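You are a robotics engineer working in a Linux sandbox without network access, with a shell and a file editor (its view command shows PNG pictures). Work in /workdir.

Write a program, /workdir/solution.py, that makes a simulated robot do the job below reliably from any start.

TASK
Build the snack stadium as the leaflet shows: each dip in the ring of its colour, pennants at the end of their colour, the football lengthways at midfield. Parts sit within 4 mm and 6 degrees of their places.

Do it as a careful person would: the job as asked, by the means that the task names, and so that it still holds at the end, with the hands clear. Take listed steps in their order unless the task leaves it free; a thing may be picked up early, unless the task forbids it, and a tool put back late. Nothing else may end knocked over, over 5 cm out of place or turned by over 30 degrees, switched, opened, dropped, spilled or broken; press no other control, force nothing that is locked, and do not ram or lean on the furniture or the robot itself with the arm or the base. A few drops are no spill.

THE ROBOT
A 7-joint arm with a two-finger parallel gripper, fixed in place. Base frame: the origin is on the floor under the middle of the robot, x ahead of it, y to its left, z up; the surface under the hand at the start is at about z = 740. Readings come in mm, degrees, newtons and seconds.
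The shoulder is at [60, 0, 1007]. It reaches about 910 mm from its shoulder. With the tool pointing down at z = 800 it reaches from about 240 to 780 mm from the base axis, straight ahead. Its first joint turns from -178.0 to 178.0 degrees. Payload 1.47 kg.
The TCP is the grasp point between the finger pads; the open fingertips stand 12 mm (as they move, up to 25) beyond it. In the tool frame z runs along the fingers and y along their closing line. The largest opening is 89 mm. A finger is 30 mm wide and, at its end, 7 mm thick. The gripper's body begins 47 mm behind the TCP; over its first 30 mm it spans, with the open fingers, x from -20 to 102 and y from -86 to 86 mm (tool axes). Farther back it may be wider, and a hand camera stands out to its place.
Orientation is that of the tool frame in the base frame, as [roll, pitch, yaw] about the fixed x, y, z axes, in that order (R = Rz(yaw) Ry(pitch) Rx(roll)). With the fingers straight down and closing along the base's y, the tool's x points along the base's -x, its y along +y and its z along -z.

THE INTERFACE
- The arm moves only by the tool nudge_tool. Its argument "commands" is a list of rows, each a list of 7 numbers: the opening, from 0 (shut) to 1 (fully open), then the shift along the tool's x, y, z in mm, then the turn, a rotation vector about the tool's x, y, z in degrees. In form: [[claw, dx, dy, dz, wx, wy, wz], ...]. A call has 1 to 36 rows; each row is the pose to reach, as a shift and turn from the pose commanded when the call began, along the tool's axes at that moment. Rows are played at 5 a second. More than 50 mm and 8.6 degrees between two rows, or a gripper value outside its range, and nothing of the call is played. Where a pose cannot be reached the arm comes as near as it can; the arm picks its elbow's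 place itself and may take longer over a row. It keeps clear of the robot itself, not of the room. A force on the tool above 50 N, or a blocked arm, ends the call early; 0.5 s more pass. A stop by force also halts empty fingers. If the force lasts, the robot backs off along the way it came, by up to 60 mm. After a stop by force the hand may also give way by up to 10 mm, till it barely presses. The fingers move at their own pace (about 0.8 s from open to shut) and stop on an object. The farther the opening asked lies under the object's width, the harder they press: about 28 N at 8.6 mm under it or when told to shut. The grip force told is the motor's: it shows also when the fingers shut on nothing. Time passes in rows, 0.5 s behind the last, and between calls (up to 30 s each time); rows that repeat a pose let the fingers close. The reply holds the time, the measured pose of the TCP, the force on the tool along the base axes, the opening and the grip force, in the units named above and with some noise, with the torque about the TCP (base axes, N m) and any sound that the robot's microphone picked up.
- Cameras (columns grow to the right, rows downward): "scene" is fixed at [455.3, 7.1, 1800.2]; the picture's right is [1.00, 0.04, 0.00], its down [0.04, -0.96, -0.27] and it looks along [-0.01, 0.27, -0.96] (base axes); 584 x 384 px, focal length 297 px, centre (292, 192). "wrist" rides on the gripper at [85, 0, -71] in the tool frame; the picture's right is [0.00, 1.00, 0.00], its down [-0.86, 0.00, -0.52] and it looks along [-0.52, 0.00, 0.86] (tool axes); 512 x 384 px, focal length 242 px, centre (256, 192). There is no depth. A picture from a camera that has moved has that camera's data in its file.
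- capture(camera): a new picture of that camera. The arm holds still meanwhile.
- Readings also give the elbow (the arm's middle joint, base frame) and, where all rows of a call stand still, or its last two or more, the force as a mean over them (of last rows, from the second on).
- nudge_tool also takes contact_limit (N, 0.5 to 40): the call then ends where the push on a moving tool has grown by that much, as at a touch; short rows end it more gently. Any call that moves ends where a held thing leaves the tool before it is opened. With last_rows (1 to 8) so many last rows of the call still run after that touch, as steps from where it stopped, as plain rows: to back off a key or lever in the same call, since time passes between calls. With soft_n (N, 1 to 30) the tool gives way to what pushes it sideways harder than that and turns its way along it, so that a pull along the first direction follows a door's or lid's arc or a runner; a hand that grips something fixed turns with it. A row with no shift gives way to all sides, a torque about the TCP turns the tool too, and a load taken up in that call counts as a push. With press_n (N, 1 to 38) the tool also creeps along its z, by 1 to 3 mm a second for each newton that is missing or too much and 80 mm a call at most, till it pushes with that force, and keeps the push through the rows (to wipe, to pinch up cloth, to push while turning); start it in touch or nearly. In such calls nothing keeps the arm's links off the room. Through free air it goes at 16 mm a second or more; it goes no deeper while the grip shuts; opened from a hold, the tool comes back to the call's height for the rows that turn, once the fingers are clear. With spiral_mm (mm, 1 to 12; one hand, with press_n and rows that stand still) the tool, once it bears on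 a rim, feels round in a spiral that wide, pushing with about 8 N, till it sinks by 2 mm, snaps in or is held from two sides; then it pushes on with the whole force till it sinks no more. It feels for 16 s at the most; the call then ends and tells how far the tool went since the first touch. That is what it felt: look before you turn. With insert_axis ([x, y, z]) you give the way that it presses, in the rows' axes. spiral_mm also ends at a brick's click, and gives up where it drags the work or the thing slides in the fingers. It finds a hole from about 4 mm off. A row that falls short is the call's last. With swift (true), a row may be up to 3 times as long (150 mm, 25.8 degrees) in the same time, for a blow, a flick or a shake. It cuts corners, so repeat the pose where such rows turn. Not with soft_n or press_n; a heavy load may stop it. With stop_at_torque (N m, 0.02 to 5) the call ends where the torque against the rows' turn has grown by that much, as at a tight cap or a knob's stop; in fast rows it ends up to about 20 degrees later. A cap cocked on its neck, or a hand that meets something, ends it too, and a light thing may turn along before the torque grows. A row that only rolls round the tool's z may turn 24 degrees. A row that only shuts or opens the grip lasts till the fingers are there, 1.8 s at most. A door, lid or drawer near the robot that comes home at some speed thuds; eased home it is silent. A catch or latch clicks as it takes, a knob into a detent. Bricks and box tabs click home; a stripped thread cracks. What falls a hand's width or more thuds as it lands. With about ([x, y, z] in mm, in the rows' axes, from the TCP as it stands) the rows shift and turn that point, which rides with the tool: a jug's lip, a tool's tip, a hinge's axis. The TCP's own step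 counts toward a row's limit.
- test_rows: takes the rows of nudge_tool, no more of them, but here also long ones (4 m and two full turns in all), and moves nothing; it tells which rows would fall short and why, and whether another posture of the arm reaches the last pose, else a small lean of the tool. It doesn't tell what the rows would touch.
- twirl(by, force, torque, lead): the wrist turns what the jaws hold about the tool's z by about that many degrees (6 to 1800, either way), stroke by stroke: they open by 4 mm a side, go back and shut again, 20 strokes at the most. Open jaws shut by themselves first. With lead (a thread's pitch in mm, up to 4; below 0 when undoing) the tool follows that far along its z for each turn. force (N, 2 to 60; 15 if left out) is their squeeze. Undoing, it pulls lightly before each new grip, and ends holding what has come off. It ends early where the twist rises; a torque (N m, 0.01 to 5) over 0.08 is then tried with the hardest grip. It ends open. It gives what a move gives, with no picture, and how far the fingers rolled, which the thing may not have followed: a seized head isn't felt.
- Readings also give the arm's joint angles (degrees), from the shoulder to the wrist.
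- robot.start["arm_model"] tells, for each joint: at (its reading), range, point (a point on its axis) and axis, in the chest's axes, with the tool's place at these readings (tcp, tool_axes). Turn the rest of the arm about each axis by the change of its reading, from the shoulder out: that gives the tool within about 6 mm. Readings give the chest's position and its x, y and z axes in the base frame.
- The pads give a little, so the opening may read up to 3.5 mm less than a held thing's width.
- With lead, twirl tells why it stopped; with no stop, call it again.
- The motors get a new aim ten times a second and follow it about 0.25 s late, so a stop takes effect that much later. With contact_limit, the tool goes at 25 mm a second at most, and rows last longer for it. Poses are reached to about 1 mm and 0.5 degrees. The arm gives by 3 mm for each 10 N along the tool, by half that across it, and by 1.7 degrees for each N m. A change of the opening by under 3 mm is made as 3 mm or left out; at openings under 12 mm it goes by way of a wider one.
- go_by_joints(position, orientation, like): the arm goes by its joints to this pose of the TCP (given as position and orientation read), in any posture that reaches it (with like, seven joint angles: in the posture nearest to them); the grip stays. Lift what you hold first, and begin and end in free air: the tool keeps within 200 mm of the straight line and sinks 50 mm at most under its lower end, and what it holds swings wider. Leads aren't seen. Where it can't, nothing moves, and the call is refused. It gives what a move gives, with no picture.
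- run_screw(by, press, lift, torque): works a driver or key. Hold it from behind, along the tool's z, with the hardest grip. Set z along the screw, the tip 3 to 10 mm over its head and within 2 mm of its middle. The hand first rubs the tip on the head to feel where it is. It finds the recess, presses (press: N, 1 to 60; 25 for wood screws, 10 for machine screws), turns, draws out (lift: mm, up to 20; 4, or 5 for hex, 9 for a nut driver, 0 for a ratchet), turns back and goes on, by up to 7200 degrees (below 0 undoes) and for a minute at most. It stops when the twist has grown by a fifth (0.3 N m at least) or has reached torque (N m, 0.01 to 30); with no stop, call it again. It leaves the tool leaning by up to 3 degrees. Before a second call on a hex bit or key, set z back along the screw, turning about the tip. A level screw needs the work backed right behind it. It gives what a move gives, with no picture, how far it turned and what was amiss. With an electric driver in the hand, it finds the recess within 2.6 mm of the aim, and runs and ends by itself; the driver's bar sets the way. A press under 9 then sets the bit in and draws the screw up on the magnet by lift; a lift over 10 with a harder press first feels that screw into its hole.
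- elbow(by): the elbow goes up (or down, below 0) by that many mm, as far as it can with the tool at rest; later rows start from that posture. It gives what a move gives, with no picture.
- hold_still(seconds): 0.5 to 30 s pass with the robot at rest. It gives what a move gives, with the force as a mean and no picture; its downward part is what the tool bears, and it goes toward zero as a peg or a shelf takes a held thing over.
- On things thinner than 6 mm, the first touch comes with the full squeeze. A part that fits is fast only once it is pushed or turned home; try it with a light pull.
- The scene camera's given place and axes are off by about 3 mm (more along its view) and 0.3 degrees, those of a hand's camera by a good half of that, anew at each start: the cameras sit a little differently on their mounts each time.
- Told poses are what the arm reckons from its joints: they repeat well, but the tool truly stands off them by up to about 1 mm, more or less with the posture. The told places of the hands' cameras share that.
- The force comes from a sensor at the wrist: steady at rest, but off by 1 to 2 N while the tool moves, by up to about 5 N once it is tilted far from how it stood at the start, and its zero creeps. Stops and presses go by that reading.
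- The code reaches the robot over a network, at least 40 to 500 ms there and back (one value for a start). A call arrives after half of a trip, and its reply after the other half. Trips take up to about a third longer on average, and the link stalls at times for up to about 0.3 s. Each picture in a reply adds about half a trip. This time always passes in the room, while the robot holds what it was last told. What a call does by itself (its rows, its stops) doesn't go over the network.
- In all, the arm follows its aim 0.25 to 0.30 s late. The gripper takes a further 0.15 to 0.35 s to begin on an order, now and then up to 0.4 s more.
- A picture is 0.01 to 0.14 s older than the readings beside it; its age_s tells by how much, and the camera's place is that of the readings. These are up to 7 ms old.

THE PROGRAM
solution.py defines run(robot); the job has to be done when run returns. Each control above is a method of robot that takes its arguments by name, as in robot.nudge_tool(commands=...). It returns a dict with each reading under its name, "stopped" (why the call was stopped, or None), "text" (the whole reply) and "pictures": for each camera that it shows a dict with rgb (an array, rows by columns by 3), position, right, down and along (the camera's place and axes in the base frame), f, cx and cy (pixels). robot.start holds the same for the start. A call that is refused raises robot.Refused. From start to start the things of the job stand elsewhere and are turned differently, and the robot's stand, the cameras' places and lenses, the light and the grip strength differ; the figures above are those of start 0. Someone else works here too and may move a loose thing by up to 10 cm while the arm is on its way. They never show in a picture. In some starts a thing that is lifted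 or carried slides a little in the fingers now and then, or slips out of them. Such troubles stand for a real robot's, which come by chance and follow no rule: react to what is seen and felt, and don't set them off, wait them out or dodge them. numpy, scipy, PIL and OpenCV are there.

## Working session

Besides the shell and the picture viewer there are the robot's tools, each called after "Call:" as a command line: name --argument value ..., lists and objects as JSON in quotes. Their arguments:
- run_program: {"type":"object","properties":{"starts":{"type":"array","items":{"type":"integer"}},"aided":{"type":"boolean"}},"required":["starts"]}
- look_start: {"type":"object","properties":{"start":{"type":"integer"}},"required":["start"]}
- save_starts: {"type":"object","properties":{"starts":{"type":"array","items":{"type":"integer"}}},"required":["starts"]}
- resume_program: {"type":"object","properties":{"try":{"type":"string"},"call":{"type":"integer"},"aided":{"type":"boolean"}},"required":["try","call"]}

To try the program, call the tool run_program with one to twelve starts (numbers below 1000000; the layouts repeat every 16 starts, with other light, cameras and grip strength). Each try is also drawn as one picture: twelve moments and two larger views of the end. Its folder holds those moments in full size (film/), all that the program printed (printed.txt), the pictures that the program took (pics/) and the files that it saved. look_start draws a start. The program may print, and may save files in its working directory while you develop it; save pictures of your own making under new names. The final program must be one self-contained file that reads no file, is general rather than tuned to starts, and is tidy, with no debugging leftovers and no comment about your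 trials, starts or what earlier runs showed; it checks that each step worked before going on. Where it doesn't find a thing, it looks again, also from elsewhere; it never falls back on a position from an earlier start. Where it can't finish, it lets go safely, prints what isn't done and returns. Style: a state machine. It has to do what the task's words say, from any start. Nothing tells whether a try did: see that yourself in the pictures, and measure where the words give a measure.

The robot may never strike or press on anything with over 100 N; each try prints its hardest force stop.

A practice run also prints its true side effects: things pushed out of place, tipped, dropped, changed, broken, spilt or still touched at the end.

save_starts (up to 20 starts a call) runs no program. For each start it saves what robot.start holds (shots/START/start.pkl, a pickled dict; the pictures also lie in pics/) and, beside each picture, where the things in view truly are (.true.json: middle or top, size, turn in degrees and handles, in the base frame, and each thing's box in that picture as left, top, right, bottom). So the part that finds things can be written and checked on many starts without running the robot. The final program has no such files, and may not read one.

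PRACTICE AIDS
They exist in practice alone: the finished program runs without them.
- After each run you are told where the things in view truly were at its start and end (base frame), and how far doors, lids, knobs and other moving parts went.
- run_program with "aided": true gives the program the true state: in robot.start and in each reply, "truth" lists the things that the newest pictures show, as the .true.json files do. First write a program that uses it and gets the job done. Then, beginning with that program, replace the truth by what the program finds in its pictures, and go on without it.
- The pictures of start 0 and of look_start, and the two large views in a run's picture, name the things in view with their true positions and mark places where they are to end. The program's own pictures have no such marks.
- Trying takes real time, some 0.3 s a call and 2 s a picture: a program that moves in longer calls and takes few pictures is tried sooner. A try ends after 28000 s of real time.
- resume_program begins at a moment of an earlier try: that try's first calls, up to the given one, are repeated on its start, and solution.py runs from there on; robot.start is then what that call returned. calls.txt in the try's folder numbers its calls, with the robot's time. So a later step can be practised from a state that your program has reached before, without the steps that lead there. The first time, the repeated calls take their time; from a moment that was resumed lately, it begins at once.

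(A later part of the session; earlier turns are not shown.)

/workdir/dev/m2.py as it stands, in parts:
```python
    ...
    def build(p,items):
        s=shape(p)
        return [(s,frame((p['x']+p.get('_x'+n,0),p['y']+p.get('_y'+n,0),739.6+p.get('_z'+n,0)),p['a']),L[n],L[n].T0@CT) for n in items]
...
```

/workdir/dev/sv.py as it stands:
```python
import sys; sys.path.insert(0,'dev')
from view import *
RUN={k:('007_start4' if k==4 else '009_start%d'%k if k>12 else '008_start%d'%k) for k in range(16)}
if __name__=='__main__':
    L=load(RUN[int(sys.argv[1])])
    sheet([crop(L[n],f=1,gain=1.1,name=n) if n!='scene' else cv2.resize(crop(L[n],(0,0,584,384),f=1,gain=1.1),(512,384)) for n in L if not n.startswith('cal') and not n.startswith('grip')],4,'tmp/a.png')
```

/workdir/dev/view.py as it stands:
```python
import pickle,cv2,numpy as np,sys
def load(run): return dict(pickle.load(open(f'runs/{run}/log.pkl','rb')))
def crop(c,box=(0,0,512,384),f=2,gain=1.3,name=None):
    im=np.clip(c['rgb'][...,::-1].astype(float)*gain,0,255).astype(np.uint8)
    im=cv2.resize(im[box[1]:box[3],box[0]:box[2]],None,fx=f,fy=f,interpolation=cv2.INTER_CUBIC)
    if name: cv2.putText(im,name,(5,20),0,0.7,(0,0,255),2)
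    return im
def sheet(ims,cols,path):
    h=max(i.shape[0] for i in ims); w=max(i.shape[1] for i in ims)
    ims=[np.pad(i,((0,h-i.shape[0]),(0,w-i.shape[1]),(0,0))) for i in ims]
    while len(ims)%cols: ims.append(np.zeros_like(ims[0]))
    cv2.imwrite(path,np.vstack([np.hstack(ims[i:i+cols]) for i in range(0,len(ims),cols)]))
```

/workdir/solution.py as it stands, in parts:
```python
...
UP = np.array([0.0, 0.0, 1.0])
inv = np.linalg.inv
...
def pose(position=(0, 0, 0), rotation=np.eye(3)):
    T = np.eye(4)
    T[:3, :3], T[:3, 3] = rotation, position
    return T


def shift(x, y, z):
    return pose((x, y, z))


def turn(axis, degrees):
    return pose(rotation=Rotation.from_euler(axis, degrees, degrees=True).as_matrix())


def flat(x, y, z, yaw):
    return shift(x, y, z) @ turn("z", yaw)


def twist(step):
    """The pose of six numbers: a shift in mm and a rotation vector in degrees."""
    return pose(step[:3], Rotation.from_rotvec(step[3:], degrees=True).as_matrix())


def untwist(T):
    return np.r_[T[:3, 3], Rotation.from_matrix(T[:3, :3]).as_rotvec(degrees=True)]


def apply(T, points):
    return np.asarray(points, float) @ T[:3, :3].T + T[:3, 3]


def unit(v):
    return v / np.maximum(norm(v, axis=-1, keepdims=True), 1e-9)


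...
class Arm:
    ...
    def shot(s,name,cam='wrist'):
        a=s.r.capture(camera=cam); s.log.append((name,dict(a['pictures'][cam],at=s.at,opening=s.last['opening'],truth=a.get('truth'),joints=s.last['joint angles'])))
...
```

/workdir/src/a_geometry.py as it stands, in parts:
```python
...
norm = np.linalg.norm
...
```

View /workdir/tmp/a.png

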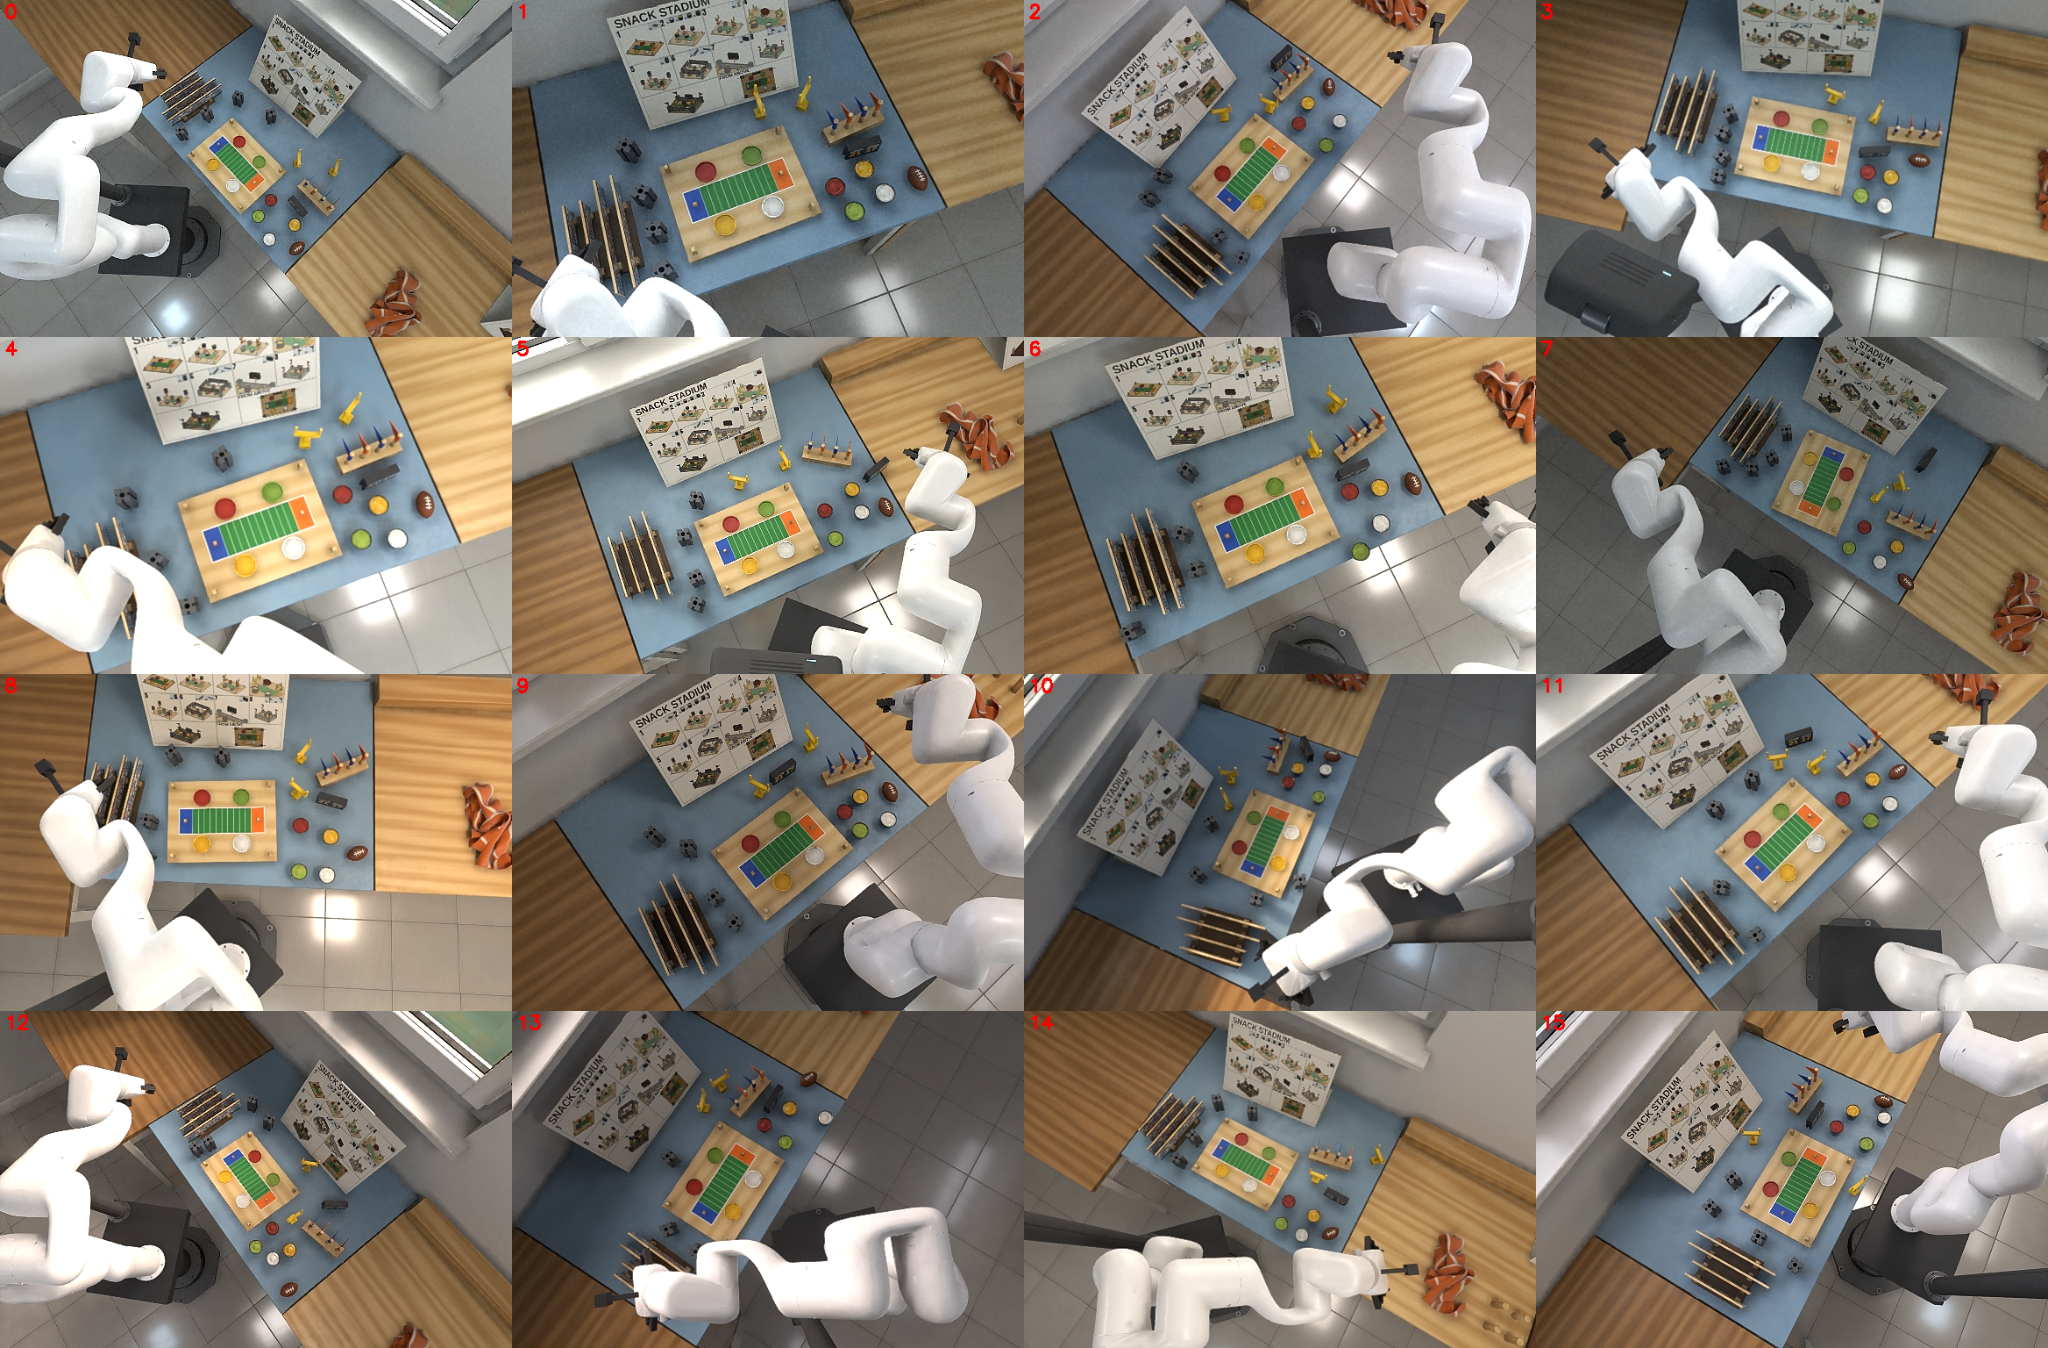

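```bash
cd /workdir; cat > dev/truth.py <<'E'
import sys; sys.path.insert(0,'dev')
from sv import *
import pickle,os
def truth(k):
    out=[]
    L=load(RUN[k]); lists=[c['truth'] or [] for c in L.values()]
    import json,glob
    for f in glob.glob(f'shots/{k}/pics/*.true.json'): lists.append(json.load(open(f))['things'])
    for l in lists:
        for t in l:
            if not any(o['name']==t['name'] and np.linalg.norm(np.array(o['centre'])-t['centre'])<8 for o in out): out.append(t)
    return out
if __name__=='__main__':
    T={k:truth(k) for k in range(16)}; pickle.dump(T,open('tmp/truth.pkl','wb'))
    import collections
    print(collections.Counter(t['name'] for k in T for t in T[k]))
    print([t for t in T[0] if 'pennant' in t['name'] or 'foot' in t['name']])
    for k in T:
        s=''
        for t in T[k]:
            d=np.array(t['centre'][:2])-(60,0); r=np.hypot(*d); az=np.degrees(np.arctan2(d[1],d[0]))
            if r>690 or r<300 or 'field' in t['name']: s+=' %s r%d a%d;'%(t['name'].split()[0][:5],r,(t['yaw']-az+180)%360-180)
        print(k,len(T[k]),s)
E
python dev/truth.py; python - <<'E'
import pickle,numpy as np
s=pickle.load(open('/workdir/shots/0/start.pkl','rb'))
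print(s.keys()); print(s['arm_model'])
E
```

```text
Counter({'corner tower': 64, 'long stadium wall': 32, 'short stadium wall': 32, 'goal post': 32, 'stadium field': 16, 'salsa dip': 16, 'guacamole dip': 16, 'queso dip': 16, 'sour cream dip': 16, 'scoreboard': 16, 'blue pennant': 3})
[]
0 16  stadi r442 a-91; corne r691 a-29; goal r766 a-39;
1 16  stadi r549 a-92; corne r776 a35; goal r740 a-83; goal r748 a61;
2 16  stadi r432 a-87; score r738 a-60;
3 16  stadi r489 a-99; short r695 a-43; short r725 a-46;
4 17  stadi r373 a-78; corne r283 a-126;
5 16  stadi r440 a-100; short r690 a-44; short r719 a-46;
6 16  stadi r532 a-88; corne r748 a116; goal r826 a136; goal r690 a109;
7 17  stadi r496 a179; short r705 a-42; score r790 a-167;
8 16  stadi r437 a-92;
9 16  stadi r345 a-93;
10 16  stadi r489 a-99; corne r700 a-43; corne r691 a-39; short r691 a-38; goal r706 a116;
11 16  stadi r480 a-85; corne r696 a20; corne r691 a124; goal r701 a-19; score r755 a-92;
12 16  stadi r494 a-95; corne r723 a8; corne r760 a-80; goal r712 a48; score r735 a161;
13 17  stadi r437 a-93;
14 16  stadi r461 a-100; goal r784 a162;
15 16  stadi r375 a-103; guaca r268 a-41; goal r194 a152;
dict_keys(['stopped', 'text', 'time', 'position', 'orientation', 'ft_force', 'ft_torque', 'opening', 'grasp_force', 'joint angles', 'elbow', 'chest position', 'chest axes', 'pictures', 'arm_model'])
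{'at': [86.46, -13.32, 0.78, 113.78, 0.21, 79.5, -92.75], 'range': [[-175.0, 175.0], [-116.0, 118.0], [-175.0, 175.0], [-3.0, 181.0], [-175.0, 175.0], [-95.0, 178.0], [-175.0, 175.0]], 'point': [[60.0, 0.0, 0.0], [60.0, 0.0, 0.0], [55.8, -67.4, 285.1], [58.3, -16.3, 297.2], [75.2, 334.1, 311.2], [75.2, 334.1, 311.2], [78.9, 410.1, 214.3]], 'axis': [[0.0, 0.0, 1.0], [-0.9981, 0.0617, 0.0], [-0.0142, -0.2299, 0.9731], [-0.9988, 0.0485, -0.0031], [0.0482, 0.9822, -0.1816], [-0.9988, 0.0491, 0.0004], [-0.0004, 0.0006, -1.0]], 'slides': [False, False, False, False, False, False, False], 'tcp': [78.9, 410.2, 64.5], 'tool_axes': [[-1.0, 0.0012, 0.0004], [0.0012, 1.0, 0.0006], [-0.0004, 0.0006, -1.0]]}
```

```bash
cd /workdir; cat > src/b_shapes.py <<'E'
# ---------------------------------------------------------------- shapes

def rectangle(hx, hy, z, x=0, y=0):
    return np.array([(x + a * hx, y + b * hy, z) for a, b in ((1, 1), (-1, 1), (-1, -1), (1, -1))], float)


def circle(r, z, x=0, y=0, n=16):
    a = np.arange(n) * 2 * np.pi / n
    return np.c_[x + r * np.cos(a), y + r * np.sin(a), np.full(n, z)]


def lattice(*axes):
    return np.stack(np.meshgrid(*axes, indexing="ij"), -1).reshape(-1, len(axes)).astype(float)


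def span(low, high, step):
    return np.linspace(low, high, int(np.ceil((high - low) / step)) + 1)


class Shape:
    """A rigid thing in its own frame: edges to look for, convex solids, and spots of known paint."""

    def __init__(self, spacing=2.5):
        self.spacing = spacing
        self.points = self.directions = self.corners = np.zeros((0, 3))
        self.lathes, self.solids, self.spots = [], [], []

    def edges(self, points, directions):
        self.points = np.r_[self.points, points]
        self.directions = np.r_[self.directions, unit(np.broadcast_to(directions, points.shape))]

    def line(self, a, b):
        length = norm(b - a)
        rim = min(2.0, 0.3 * length)
        self.edges(a + unit(b - a) * span(rim, length - rim, self.spacing)[:, None], b - a)

    def loop(self, corners):
        for a, b in zip(corners, np.roll(corners, -1, 0)):
            self.line(a, b)

    def ring(self, r, z, x=0, y=0):
        points = circle(r, z, x, y, max(12, int(6.3 * r / self.spacing)))
        self.edges(points, np.cross(UP, points - (x, y, z)))

    def solid(self, *corners):
        corners = np.concatenate(corners)
        self.solids.append((corners, np.unique(ConvexHull(corners).equations.round(4), axis=0)))
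        self.corners = np.r_[self.corners, corners]

    def cage(self, a, b):
        self.loop(a)
        self.loop(b)
        for p, q in zip(a, b):
            self.line(p, q)

    def box(self, hx, hy, z0, z1, x=0, y=0, edges=True):
        ends = rectangle(hx, hy, z0, x, y), rectangle(hx, hy, z1, x, y)
        self.solid(*ends)
        if edges:
            self.cage(*ends)

    def lathe(self, radii, heights, frame=np.eye(4)):
        """A convex body of revolution about the frame's z; its edges depend on the viewpoint."""
        z = span(heights[0], heights[-1], self.spacing)
        r = np.interp(z, heights, radii)
        self.lathes.append((frame, (r[1:] + r[:-1]) / 2, (z[1:] + z[:-1]) / 2, np.diff(r) / np.diff(z)))
        self.solid(*(apply(frame, circle(0.97 * a, b, n=12)) for a, b in list(zip(radii, heights))))

    def paint(self, name, xs, ys, zs, weight=1.0):
        """Spots that show this paint, or with a negative weight spots that must not."""
        self.spots.append((name, lattice(xs, ys, zs), weight))

    def outline(self, eye):
        """Edge points and their directions for an eye given in the thing's frame."""
        points, directions = [self.points], [self.directions]
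        for frame, r, z, slope in self.lathes:
            e = apply(inv(frame), eye)
            cosine = (r + slope * (e[2] - z)) / max(np.hypot(e[0], e[1]), 1e-6)
            keep = abs(cosine) < 1
            for side in (1, -1):
                a = np.arctan2(e[1], e[0]) + side * np.arccos(cosine[keep])
                p = np.c_[r[keep] * np.cos(a), r[keep] * np.sin(a), z[keep]]
                points.append(apply(frame, p))
                directions.append(unit(np.cross(np.c_[np.cos(a), np.sin(a), -slope[keep]], e - p)) @ frame[:3, :3].T)
        return np.concatenate(points), np.concatenate(directions)


DECK = 12.0
RINGS = {"red": (-62, 74), "green": (62, 74), "yellow": (-62, -74), "white": (62, -74)}
CORNERS = [(-150, 110), (150, 110), (150, -110), (-150, -110)]
GOAL_PEGS = [(-112.8, 0), (112.8, 0)]
TOWER_HEIGHT, WALL_HEIGHT = 75.0, 58.0


def board_shape():
    s = Shape(5)
    s.box(170, 130, 0, DECK, edges=False)
    s.loop(rectangle(170, 130, DECK))
    s.loop(rectangle(132.5, 39.5, DECK))
    s.spacing = 4
    for colour, (x, y) in RINGS.items():
        s.ring(27.5, DECK + 6, x, y)
        s.ring(24.4, DECK + 6, x, y)
        s.paint(colour, span(x - 12, x + 12, 8), span(y - 12, y + 12, 8), [DECK], 0.5)
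    for x, y in CORNERS:
        s.box(6, 6, DECK, DECK + 29, x, y, edges=False)
    for x, y in GOAL_PEGS:
        s.box(5, 5, DECK, DECK + 11, x, y, edges=False)
    s.paint("grass", span(-83, 83, 18.5), span(-30, 30, 10), [DECK])
    s.paint("blue", [-125, -100], span(-30, 30, 6), [DECK])
    s.paint("orange", [125, 100], span(-30, 30, 6), [DECK])
    s.paint("wood", span(-120, 120, 10), [-116, 116], [DECK])
    return s


def dip_shape(colour):
    s = Shape()
    s.lathe([19.7, 25], [0, 35.5])
    s.ring(19.7, 0)
    s.ring(25, 35.5)
    s.ring(22.2, 35.5)
    s.paint(colour, span(-12, 12, 4), span(-12, 12, 4), [35.5])
    return s


def goal_shape():
    s = Shape()
    s.box(14, 14, 0, 17.5)
    s.box(4.5, 4.5, 17.5, 60)
    s.box(6, 31, 60, 71.5)
    for y in (-29, 29):
        s.lathe([3, 3], [71.5, 105], shift(0, y, 0))
        s.ring(3, 105, 0, y)
    s.paint("yellow", [-3, 0, 3], span(-28, 28, 3), [71.5])
    s.paint("yellow", [-11, 11], span(-11, 11, 3), [17.5], 0.5)
    return s


def football_shape():
    s = Shape()
    t = np.sin(np.linspace(-1.4, 1.4, 11))
    s.lathe(21.7 * (1 - abs(t) ** 2.23) ** 0.73, 35.7 * t, shift(0, 0, 17.4) @ turn("y", 90))
    s.paint("brown", span(-16, 16, 4), [-14, -11, 11, 14], [30], 0.6)
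    s.paint("brown", [-27, -24, 24, 27], [-3, 0, 3], [28], 0.4)
    return s


def tower_shape():
    s = Shape()
    side = np.array([(18, -18, 0), (18, -3.55, 0), (11, -3.55, 0), (11, 3.55, 0), (18, 3.55, 0)])
    section = np.concatenate([apply(turn("z", a), side) for a in (0, 90, 180, 270)])
    s.cage(section, section + UP * TOWER_HEIGHT)
    s.ring(6.4, TOWER_HEIGHT)
    s.box(11, 11, 0, TOWER_HEIGHT, edges=False)
    for x, y in lattice([-10.775, 10.775], [-10.775, 10.775]):
        s.box(7.225, 7.225, 0, TOWER_HEIGHT, x, y, edges=False)
    s.paint("slate", [-15, -11, -8, 8, 11, 15], [-15, -11, -8, 8, 11, 15], [TOWER_HEIGHT])
    return s


def wall_shape(half):
    s = Shape()
    s.box(half, 3, 0, WALL_HEIGHT)
    s.paint("wood", span(3 - half, half - 3, 2), [0], [WALL_HEIGHT])
    s.paint("wood", np.r_[span(-half - 20, -half - 3, 2), span(half + 3, half + 20, 2)], [0], [WALL_HEIGHT], -0.5)
    return s


def scoreboard_shape():
    s = Shape()
    section = np.array([(0, 11, 0), (0, 11, 54), (0, -11, 54), (0, -11, 0),
                        (0, -3.7, 0), (0, -3.7, 14), (0, 3.7, 14), (0, 3.7, 0)])
    s.cage(section - (45, 0, 0), section + (45, 0, 0))
    s.box(45, 11, 14, 54, edges=False)
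    for y in (-7.35, 7.35):
        s.box(45, 3.65, 0, 14, 0, y, edges=False)
    s.paint("black", span(-40, 40, 4), span(-7, 7, 3.5), [54])
    return s


def pennant_shape(colour):
    """The flag points along x."""
    s = Shape(2)
    s.lathe([5.9, 5.9], [1, 57])
    s.lathe([6.1, 6.1], [57, 87.5])
    s.ring(6.1, 57)
    s.ring(6.1, 87.5)
    flag = np.array([(6, 0, 57), (49, 0, 71.5), (6, 0, 87.5)])
    s.solid(flag + (0, 1, 0), flag - (0, 1, 0))
    for y in (-1, 1):
        s.line(flag[0] + (0, y, 0), flag[1] + (0, y, 0))
        s.line(flag[1] + (0, y, 0), flag[2] + (0, y, 0))
    s.paint("wood", [-2, 0, 2], [-2, 0, 2], [89], 0.5)
    s.paint(colour, span(8, 28, 2), [0], [72])
    return s


HOLDER_HOLES = [-63, -21, 21, 63]


def holder_shape():
    s = Shape(4)
    s.box(82, 22, 0, 28)
    s.paint("wood", span(-76, 76, 6), [-16, -10, 10, 16], [28])
    s.paint("wood", span(-76, 76, 6), [-34, 34], [28], -0.3)
    s.paint("wood", [-94, 94], span(-16, 16, 4), [28], -0.3)
    return s


def leaflet_shape():
    s = Shape(8)
    sheet = apply(turn("x", 60), rectangle(210, 148.5, 0, 0, 148.5))
    s.loop(sheet)
    s.solid(sheet, sheet[:2] * (1, 1, 0))
    for up in span(15, 280, 45):
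        s.paint("paper", span(-195, 195, 15), [up * 0.5], [up * 0.866])
    for up in span(15, 280, 90):
        s.paint("paper", [-235, 235], [up * 0.5], [up * 0.866], -0.5)
    s.paint("paper", span(-195, 195, 15), [-15], [0], -2)
    return s


def fingertip(opening):
    """How far the fingertips stand beyond the TCP."""
    return np.sqrt(3025 - (opening / 2 - 9) ** 2) - 29.9


def hand_shape(opening):
    """Fingers, links, body and camera in the tool frame."""
    s = Shape(5)
    tip, pad = fingertip(opening), opening / 2
    elbow = np.interp(opening, [12, 89], [58, 86]), np.interp(opening, [12, 50, 89], [-42, -50, -68])
    for side in (1, -1):
        def level(half, y0, y1, z):
            return rectangle(half, (y1 - y0) / 2, z, 0, side * (y0 + y1) / 2)
        s.solid(level(15, pad, pad + 7, tip), level(15, pad, pad + 7, tip - 13))
        s.solid(level(15, pad, pad + 13, tip - 13), level(15, pad, pad + 13, tip - 40))
        s.solid(level(15, pad + 2, pad + 13, tip - 40), level(15, pad + 2, pad + 33, tip - 58), level(15, pad + 2, pad + 33, tip - 68))
        s.solid(level(8, pad + 20, pad + 33, tip - 56), level(8, 30, elbow[0], elbow[1] + 4), level(8, 30, elbow[0], elbow[1] - 15))
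    s.solid(rectangle(24, 50, -47), rectangle(38, 50, -80), rectangle(38, 50, -150))
    s.box(12, 25, -122, -80, -45, edges=False)
    s.box(48, 48, -260, -150, edges=False)
    return s
E
cat > src/c_vision.py <<'E'
# ---------------------------------------------------------------- vision

PAINTS = {"red": (150, 35, 35), "green": (115, 155, 50), "yellow": (220, 165, 25), "white": (215, 215, 215),
          "grass": (50, 130, 60), "blue": (30, 60, 160), "orange": (230, 110, 35), "wood": (205, 175, 120),
          "brown": (95, 50, 30), "slate": (70, 75, 85), "black": (45, 45, 48), "paper": (185, 185, 175)}


class Picture:
    """A picture with its camera's pose; one from the wrist also knows where the hand was."""

    def __init__(self, shot, mount=np.eye(4), tool=None, opening=None):
        axes = Rotation.from_matrix(np.c_[shot["right"], shot["down"], shot["along"]]).as_matrix()
        self.camera = pose(shot["position"], axes) @ mount
        self.lens = np.array([[shot["f"], 0, shot["cx"] - 0.5], [0, shot["f"], shot["cy"] - 0.5], [0, 0, 1]])
        self.image = cv2.GaussianBlur(np.asarray(shot["rgb"], np.float32), (0, 0), 0.6)
        self.tool = tool
        self.hand = [] if tool is None else [(hand_shape(opening), tool)]
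        self.clear = np.zeros(self.image.shape[:2], np.float32)
        self.clear[2:-2, 2:-2] = 1
        for shape, at in self.hand:
            for corners, _ in shape.solids[:8]:
                cv2.fillConvexPoly(self.clear, cv2.convexHull(self.project(apply(at, corners)).round().astype(np.int32)), 0)
            self.clear[366:] = 0
        self.clear = cv2.erode(self.clear, np.ones((5, 5)))

    @property
    def eye(self):
        return self.camera[:3, 3]

    def project(self, points):
        q = apply(inv(self.camera), points) @ self.lens.T
        return q[..., :2] / np.maximum(q[..., 2:], 1.0)

    def inside(self, uv):
        return (uv > 4).all(-1) & (uv[..., 0] < self.image.shape[1] - 5) & (uv[..., 1] < (364 if self.hand else 379))

    def plan_view(self, source, corner, cell, size, z):
        """Source, laid onto a level grid at height z; columns run along x and rows along y."""
        grid = np.array([[cell, 0, corner[0]], [0, cell, corner[1]], [0, 0, z], [0, 0, 1]])
        return cv2.warpPerspective(source, self.lens @ inv(self.camera)[:3] @ grid, tuple(size),
                                   flags=cv2.INTER_LINEAR | cv2.WARP_INVERSE_MAP)


def sample(image, uv):
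    uv = uv.astype(np.float32)
    return cv2.remap(image, uv[..., 0], uv[..., 1], cv2.INTER_CUBIC, borderMode=cv2.BORDER_REPLICATE)


def hidden(points, eye, bodies, margin):
    """Which points lie behind the solids of the bodies, each grown by margin."""
    result = np.zeros(len(points), bool)
    for shape, at in bodies:
        p, e = apply(inv(at), points), apply(inv(at), eye)
        low, high = shape.corners.min(0), shape.corners.max(0)
        middle = (low + high) / 2 - e
        near = np.flatnonzero(norm(np.cross(unit(p - e), middle), axis=1) < norm(high - low) / 2 + 3)
        for _, planes in shape.solids if len(near) else ():
            a = p[near] @ planes[:, :3].T + planes[:, 3] - margin
            b = e @ planes[:, :3].T + planes[:, 3] - margin
            t = a / np.where(a == b, 1e-9, a - b)
            result[near] |= np.where(a > b, t, 0).max(1).clip(0) < np.where(a <= b, t, 1).min(1).clip(None, 1)
    return result


def visible_edges(shape, at, picture, others):
    """The thing's edge points that the picture can show: in space, in the picture, and their normals there."""
    points, directions = shape.outline(apply(inv(at), picture.eye))
    points, directions = apply(at, points), directions @ at[:3, :3].T
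    uv = picture.project(points)
    along = picture.project(points + 0.1 * directions) - uv
    keep = picture.inside(uv) & (norm(along, axis=1) * norm(points - picture.eye, axis=1) > 0.02 * picture.lens[0, 0])
    keep[keep] = ~hidden(points[keep], picture.eye, [(shape, at)], -0.2)
    keep[keep] = ~hidden(points[keep] + 3 * unit(picture.eye - points[keep]), picture.eye, others + picture.hand, 0.7)
    return points[keep], uv[keep], unit(along[keep]) @ np.array([[0, 1], [-1, 0]])


def nearest_edges(picture, uv, normals, reach):
    """Offset along each normal to the likeliest edge within reach, and that edge's strength."""
    steps = np.arange(-reach - 1, reach + 1.01, 0.5)
    across = uv[:, None] + normals[:, None] * steps[:, None]
    along = (normals @ np.array([[0, 1], [-1, 0]]))[:, None]
    profile = sum(sample(picture.image, across + k * along) for k in (-1, 0, 1)) / 3
    slope = norm(profile[:, 2:] - profile[:, :-2], axis=2)
    peaks = (slope[:, 1:-1] >= slope[:, 2:]) & (slope[:, 1:-1] > slope[:, :-2])
    rank = peaks * np.sqrt(slope[:, 1:-1]) * np.exp(-0.7 * (steps[2:-2] / reach) ** 2)
    best, rows = rank.argmax(1) + 1, np.arange(len(uv))
    a, b, c = (slope[rows, best + k] for k in (-1, 0, 1))
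    return steps[best + 1] + 0.25 * (a - c) / np.minimum(a - 2 * b + c, -1e-6), b * peaks.any(1)


@dataclass
class Fit:
    at: np.ndarray
    support: float = 0.0
    count: int = 0
    information: np.ndarray = None


def fit(shape, start, pictures, spread, others=(), frame=None, reaches=(4, 3, 2, 1.5, 1.5), prior=None):
    """Draw the thing's edges onto those in the pictures.

    Spread tells how far (mm and degrees, along and about the frame's axes) it may be from the prior pose.
    """
    prior = start if prior is None else prior
    frame = prior if frame is None else frame
    stiffness = np.diag(1 / np.square(spread))
    result = Fit(start)
    for reach in reaches:
        rows, offsets, strengths = [], [], []
        for picture in pictures:
            points, uv, normals = visible_edges(shape, result.at, picture, list(others))
            if len(points) == 0:
                continue
            offset, strength = nearest_edges(picture, uv, normals, reach)
            pull = np.stack([((picture.project(points + 0.01 * axis) - uv) * normals).sum(1) * 100 for axis in frame[:3, :3].T], 1)
            rows.append(np.c_[pull, np.radians(np.cross(apply(inv(frame), points), pull))])
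            offsets.append(offset)
            strengths.append(strength)
        if sum(map(len, rows)) < 8:
            return Fit(start)
        J, offset, strength = map(np.concatenate, (rows, offsets, strengths))
        so_far = untwist(inv(frame) @ result.at @ inv(prior) @ frame)
        trust = np.clip((strength - 2) / 12, 0, 1)
        step = np.zeros(6)
        for _ in range(6):
            weight = trust / (1 + ((offset - J @ step) / (0.3 * reach)) ** 2) ** 2 / reach ** 2 * 2
            information = J.T @ (J * weight[:, None])
            step = np.linalg.solve(information + stiffness, J.T @ (weight * offset) - stiffness @ so_far)
        good = (abs(offset - J @ step) < 0.7) * np.clip((strength - 2) / 6, 0, 1)
        result = Fit(frame @ twist(step) @ inv(frame) @ result.at, good.mean(), len(good), information)
    return result
E
cat > src/_head.py <<'E'
"""Builds the snack stadium of the leaflet."""

from dataclasses import dataclass

import cv2
import numpy as np
from scipy.spatial import ConvexHull
from scipy.spatial.transform import Rotation
E
cat > dev/build.py <<'E'
import glob,sys
def text(upto='z'):
    fs=['src/_head.py']+sorted(f for f in glob.glob('src/[a-z]*.py') if f[4]<=upto)
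    return '\n\n\n'.join(open(f).read().strip('\n') for f in fs)+'\n'
if __name__=='__main__':
    t=text()
    for extra in sys.argv[1:]: t+='\n\n'+open(extra).read()
    open('solution.py','w').write(t); compile(t,'solution.py','exec'); print(t.count('\n'),'lines')
E
cat > dev/lib.py <<'E'
import sys,pickle,time; sys.path.insert(0,'dev'); sys.path.insert(0,'tmp')
import build
open('tmp/sol.py','w').write(build.text())
from sol import *
from sv import RUN,load,sheet,crop
np.set_printoptions(precision=2,suppress=True,linewidth=170)
def pic(c,mount=np.eye(4),name=''):
    return Picture(c) if c['rgb'].shape[1]!=512 else Picture(c,mount,c['at'],c['opening'])
def draw(p,bodies,others=(),box=None,k=2,gain=1.3,pad=12,maxs=640):
    uvs=[visible_edges(s,T,p,[b for b in list(bodies)+list(others) if b[1] is not T])[1] for s,T in bodies]; uv=np.concatenate(uvs)
    if box=='auto' and len(uv):
        lo=np.maximum(uv.min(0)-pad,0).astype(int); hi=(uv.max(0)+pad).astype(int); k=min(8,maxs/(hi-lo).max())
    else: lo=np.array([0,0]); hi=np.array(p.image.shape[1::-1])
    im=np.clip(p.image[lo[1]:hi[1],lo[0]:hi[0],::-1]*gain,0,255).astype(np.uint8); im=cv2.resize(im,None,fx=k,fy=k,interpolation=cv2.INTER_CUBIC)
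    for u in (uv-lo+.5)*k-.5: cv2.circle(im,tuple(np.round(u).astype(int)),1 if k>1.5 else 0,(255,0,255),-1)
    return im
E
python - <<'E'
import sys; sys.path.insert(0,'dev')
from lib import *
TR=pickle.load(open('tmp/truth.pkl','rb'))
B=board_shape(); ims=[]
for k in (0,10):
    L=load(RUN[k]); t=[t for t in TR[k] if 'field' in t['name']][0]; T=flat(*t['centre'][:2],740,t['yaw'])
    for n in ['cal0','cal1','cal2','cal3','cal4']:
        p=pic(L[n]); t0=time.time(); f=fit(B,T,[p],[5,5,5,1,1,2]); print(k,n,untwist(inv(T)@f.at),round(f.support,2),f.count,np.sqrt(np.diag(inv(f.information))),round(time.time()-t0,2))
        if n in('cal1','cal4'):
            p.image*=(.6+.4*p.clear[...,None]); p.image[...,0]+=60*(1-p.clear); ims.append(draw(p,[(B,f.at)]))
sheet(ims,2,'tmp/a.png')
E
```

```text
0 cal0 [ 0.86  1.65 -1.18  0.12  0.02  0.11] 0.93 639 [0.1  0.08 0.15 0.1  0.07 0.04] 0.02
0 cal1 [ 0.48  2.52 -0.39  0.15 -0.22  0.15] 0.85 570 [0.08 0.06 0.12 0.1  0.08 0.03] 0.02
0 cal2 [-0.78  1.86 -1.3   0.43 -0.01  0.12] 0.98 639 [0.09 0.07 0.14 0.1  0.08 0.04] 0.02
0 cal3 [-0.29  0.34 -0.08 -0.13  0.1   0.15] 0.87 567 [0.08 0.06 0.13 0.1  0.08 0.03] 0.02
0 cal4 [-0.21  2.3  -0.5   0.3  -0.25  0.17] 0.88 487 [0.08 0.08 0.11 0.09 0.06 0.04] 0.02
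10 cal0 [ 0.81 -1.01  0.27 -0.19 -0.2  -0.21] 0.85 633 [0.1  0.08 0.19 0.11 0.09 0.05] 0.02
10 cal1 [-0.23 -0.25 -0.39  0.2   0.11 -0.15] 0.83 571 [0.1  0.07 0.11 0.09 0.06 0.04] 0.02
10 cal2 [-1.46 -1.16 -0.46  0.18  0.2  -0.21] 0.93 634 [0.09 0.08 0.16 0.11 0.08 0.04] 0.02
10 cal3 [-0.5  -1.59 -0.51 -0.16  0.   -0.15] 0.84 574 [0.1  0.08 0.11 0.09 0.06 0.04] 0.02
10 cal4 [-0.72 -0.43  0.52  0.12 -0.06 -0.17] 0.82 508 [0.07 0.06 0.1  0.09 0.06 0.04] 0.02
```

View /workdir/tmp/a.png

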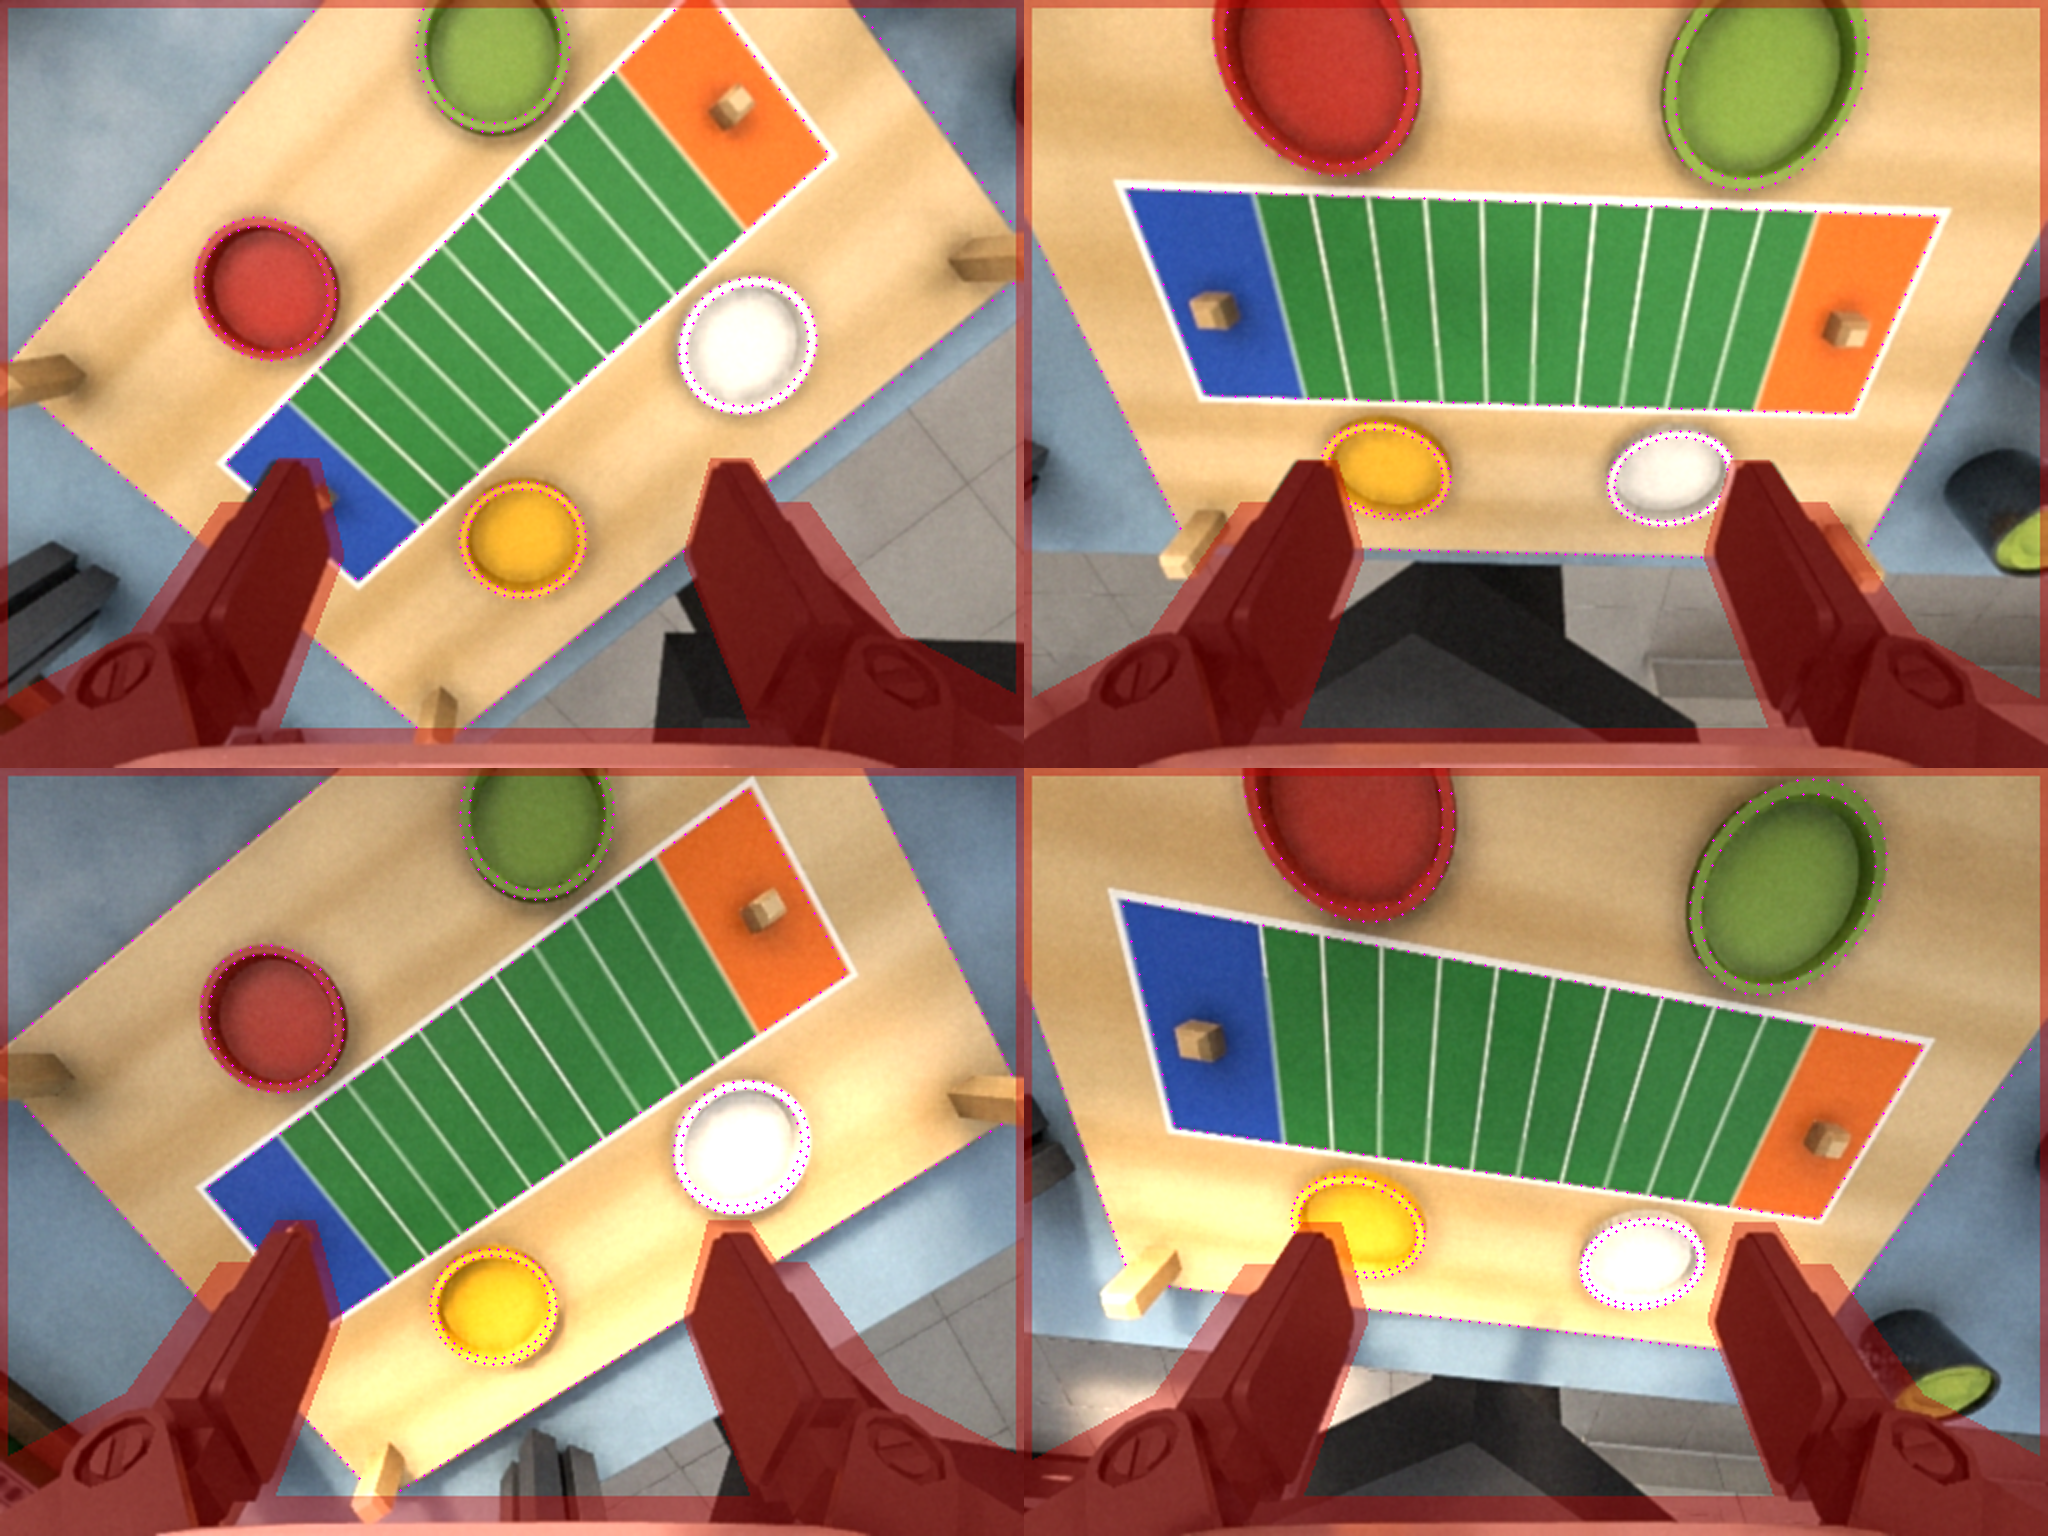

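```bash
cd /workdir; cat > tmp/t1.py <<'E'
import sys; sys.path.insert(0,'dev')
from lib import *
TR=pickle.load(open('tmp/truth.pkl','rb'))
B=board_shape()
S=Shape(4); S.box(170,130,0,DECK,edges=False); S.loop(rectangle(170,130,DECK)); S.loop(rectangle(132.5,39.5,DECK))
for x,y in CORNERS: S.box(6,6,DECK,DECK+29,x,y,edges=False)
res=.25; X,Y=np.meshgrid(np.arange(-180,180.01,res),np.arange(-140,140.01,res))
acc={z:[0,0] for z in (12,18)}; out={}
for k in range(16):
    L=load(RUN[k]); t=[t for t in TR[k] if 'field' in t['name']][0]; T=flat(*t['centre'][:2],740,t['yaw'])
    for n in ['cal0','cal1','cal2','cal3','cal4']:
        p=pic(L[n]); f=fit(B,T,[p],[5,5,5,1,1,2]); g=fit(S,f.at,[p],[5,5,5,1,1,2],reaches=(2,1.5,1.5),prior=T); out[k,n]=g
        if k<3: print(k,n,untwist(inv(T)@f.at),untwist(inv(T)@g.at),round(g.support,2))
        for z in acc:
            uv=p.project(apply(g.at,np.stack([X,Y,0*X+z],-1))).astype(np.float32)
            m=cv2.remap(p.clear,uv[...,0],uv[...,1],cv2.INTER_LINEAR)
            acc[z][0]+=cv2.remap(L[n]['rgb'].astype(np.float32),uv[...,0],uv[...,1],cv2.INTER_CUBIC)*m[...,None]; acc[z][1]+=m
im={z:a/(b[...,None]+1e-6) for z,(a,b) in acc.items()}
pickle.dump(im,open('tmp/mean.pkl','wb'))
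cv2.imwrite('tmp/a.png',im[12][::-1,:,::-1].clip(0,255).astype(np.uint8))
from scipy.signal import find_peaks
def edges(prof,x,h=1.5):
    g=norm(np.gradient(prof,axis=0),axis=1); i,_=find_peaks(g,height=h,prominence=.5); return [round(float(x[j]+res*.5*(g[j-1]-g[j+1])/(g[j-1]-2*g[j]+g[j+1])),2) for j in i]
x=X[0]; y=Y[:,0]
print('along x',edges(im[12][(abs(y)>15)&(abs(y)<32)].mean(0),x))
print('along y',edges(im[12][:,(abs(x)>98)&(abs(x)<104)].mean(1),y))
pr=im[12][(abs(y)<32)].mean(0)[:,0]; i,_=find_peaks(pr,prominence=20); print('ridges',[round(float(x[j]+res*.5*(pr[j-1]-pr[j+1])/(pr[j-1]-2*pr[j]+pr[j+1])),2) for j in i])
E
python tmp/t1.py
```

```text
0 cal0 [ 0.86  1.65 -1.18  0.12  0.02  0.11] [ 0.76  1.73 -1.34  0.12 -0.01  0.08] 0.95
0 cal1 [ 0.48  2.52 -0.39  0.15 -0.22  0.15] [ 1.02  2.46 -0.7   0.07  0.05  0.16] 0.69
0 cal2 [-0.78  1.86 -1.3   0.43 -0.01  0.12] [-0.68  1.8  -1.4   0.53  0.01  0.09] 0.94
0 cal3 [-0.29  0.34 -0.08 -0.13  0.1   0.15] [-0.73  0.31 -0.47  0.02 -0.03  0.14] 0.76
0 cal4 [-0.21  2.3  -0.5   0.3  -0.25  0.17] [ 0.58  2.21 -0.75  0.53  0.15  0.06] 0.86
1 cal0 [ 0.03  1.24 -1.37 -0.13  0.02  0.02] [ 0.02  1.31 -1.53 -0.11  0.05  0.02] 0.94
1 cal1 [-0.58  0.68 -1.18 -0.06  0.09  0.01] [-0.59  0.69 -1.32  0.    0.05  0.03] 0.92
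1 cal2 [-0.05 -0.85 -0.82  0.06 -0.08  0.06] [-0.1  -0.94 -0.93  0.15 -0.14  0.05] 0.98
1 cal3 [ 1.01 -0.54 -0.55 -0.28  0.    0.02] [ 1.4  -0.48 -1.37  0.02 -0.03  0.05] 0.93
1 cal4 [-0.62 -0.11 -0.26 -0.02 -0.16  0.07] [ 0.36 -0.26 -0.62  0.05  0.27 -0.07] 0.9
2 cal0 [ 3.42  1.17  0.74 -0.01 -0.25 -0.19] [ 3.48  1.24  0.26  0.06 -0.26 -0.19] 0.92
2 cal1 [-0.54  2.05  1.73  0.36 -0.28 -0.1 ] [-0.77  1.98  1.69  0.22 -0.43 -0.08] 0.74
2 cal2 [-1.55 -1.45  0.87  0.01  0.09 -0.18] [-1.58 -1.5   0.46 -0.    0.14 -0.17] 0.92
2 cal3 [ 2.   -1.81  0.59 -0.23 -0.17 -0.11] [ 1.86 -1.76  0.46 -0.28 -0.2  -0.11] 0.85
2 cal4 [-1.35  1.1   1.35  0.15 -0.14 -0.1 ] [-0.77  1.04  1.16  0.37  0.13 -0.18] 0.76
along x [-169.94, -135.8, -133.21, -93.25, -91.09, -74.56, -72.88, -56.41, -54.51, -37.68, -35.87, -19.34, -17.73, -0.62, 1.06, 17.72, 19.3, 35.95, 37.94, 54.64, 56.34, 72.83, 74.53, 91.29, 93.31, 133.17, 135.84, 170.0]
along y [-129.89, -42.25, -39.71, -37.91, 39.6, 42.3, 129.92]
ridges [-134.97, -92.08, -73.7, -55.48, -36.75, -18.53, 0.2, 18.51, 36.91, 55.49, 73.68, 97.9, 134.34]
```

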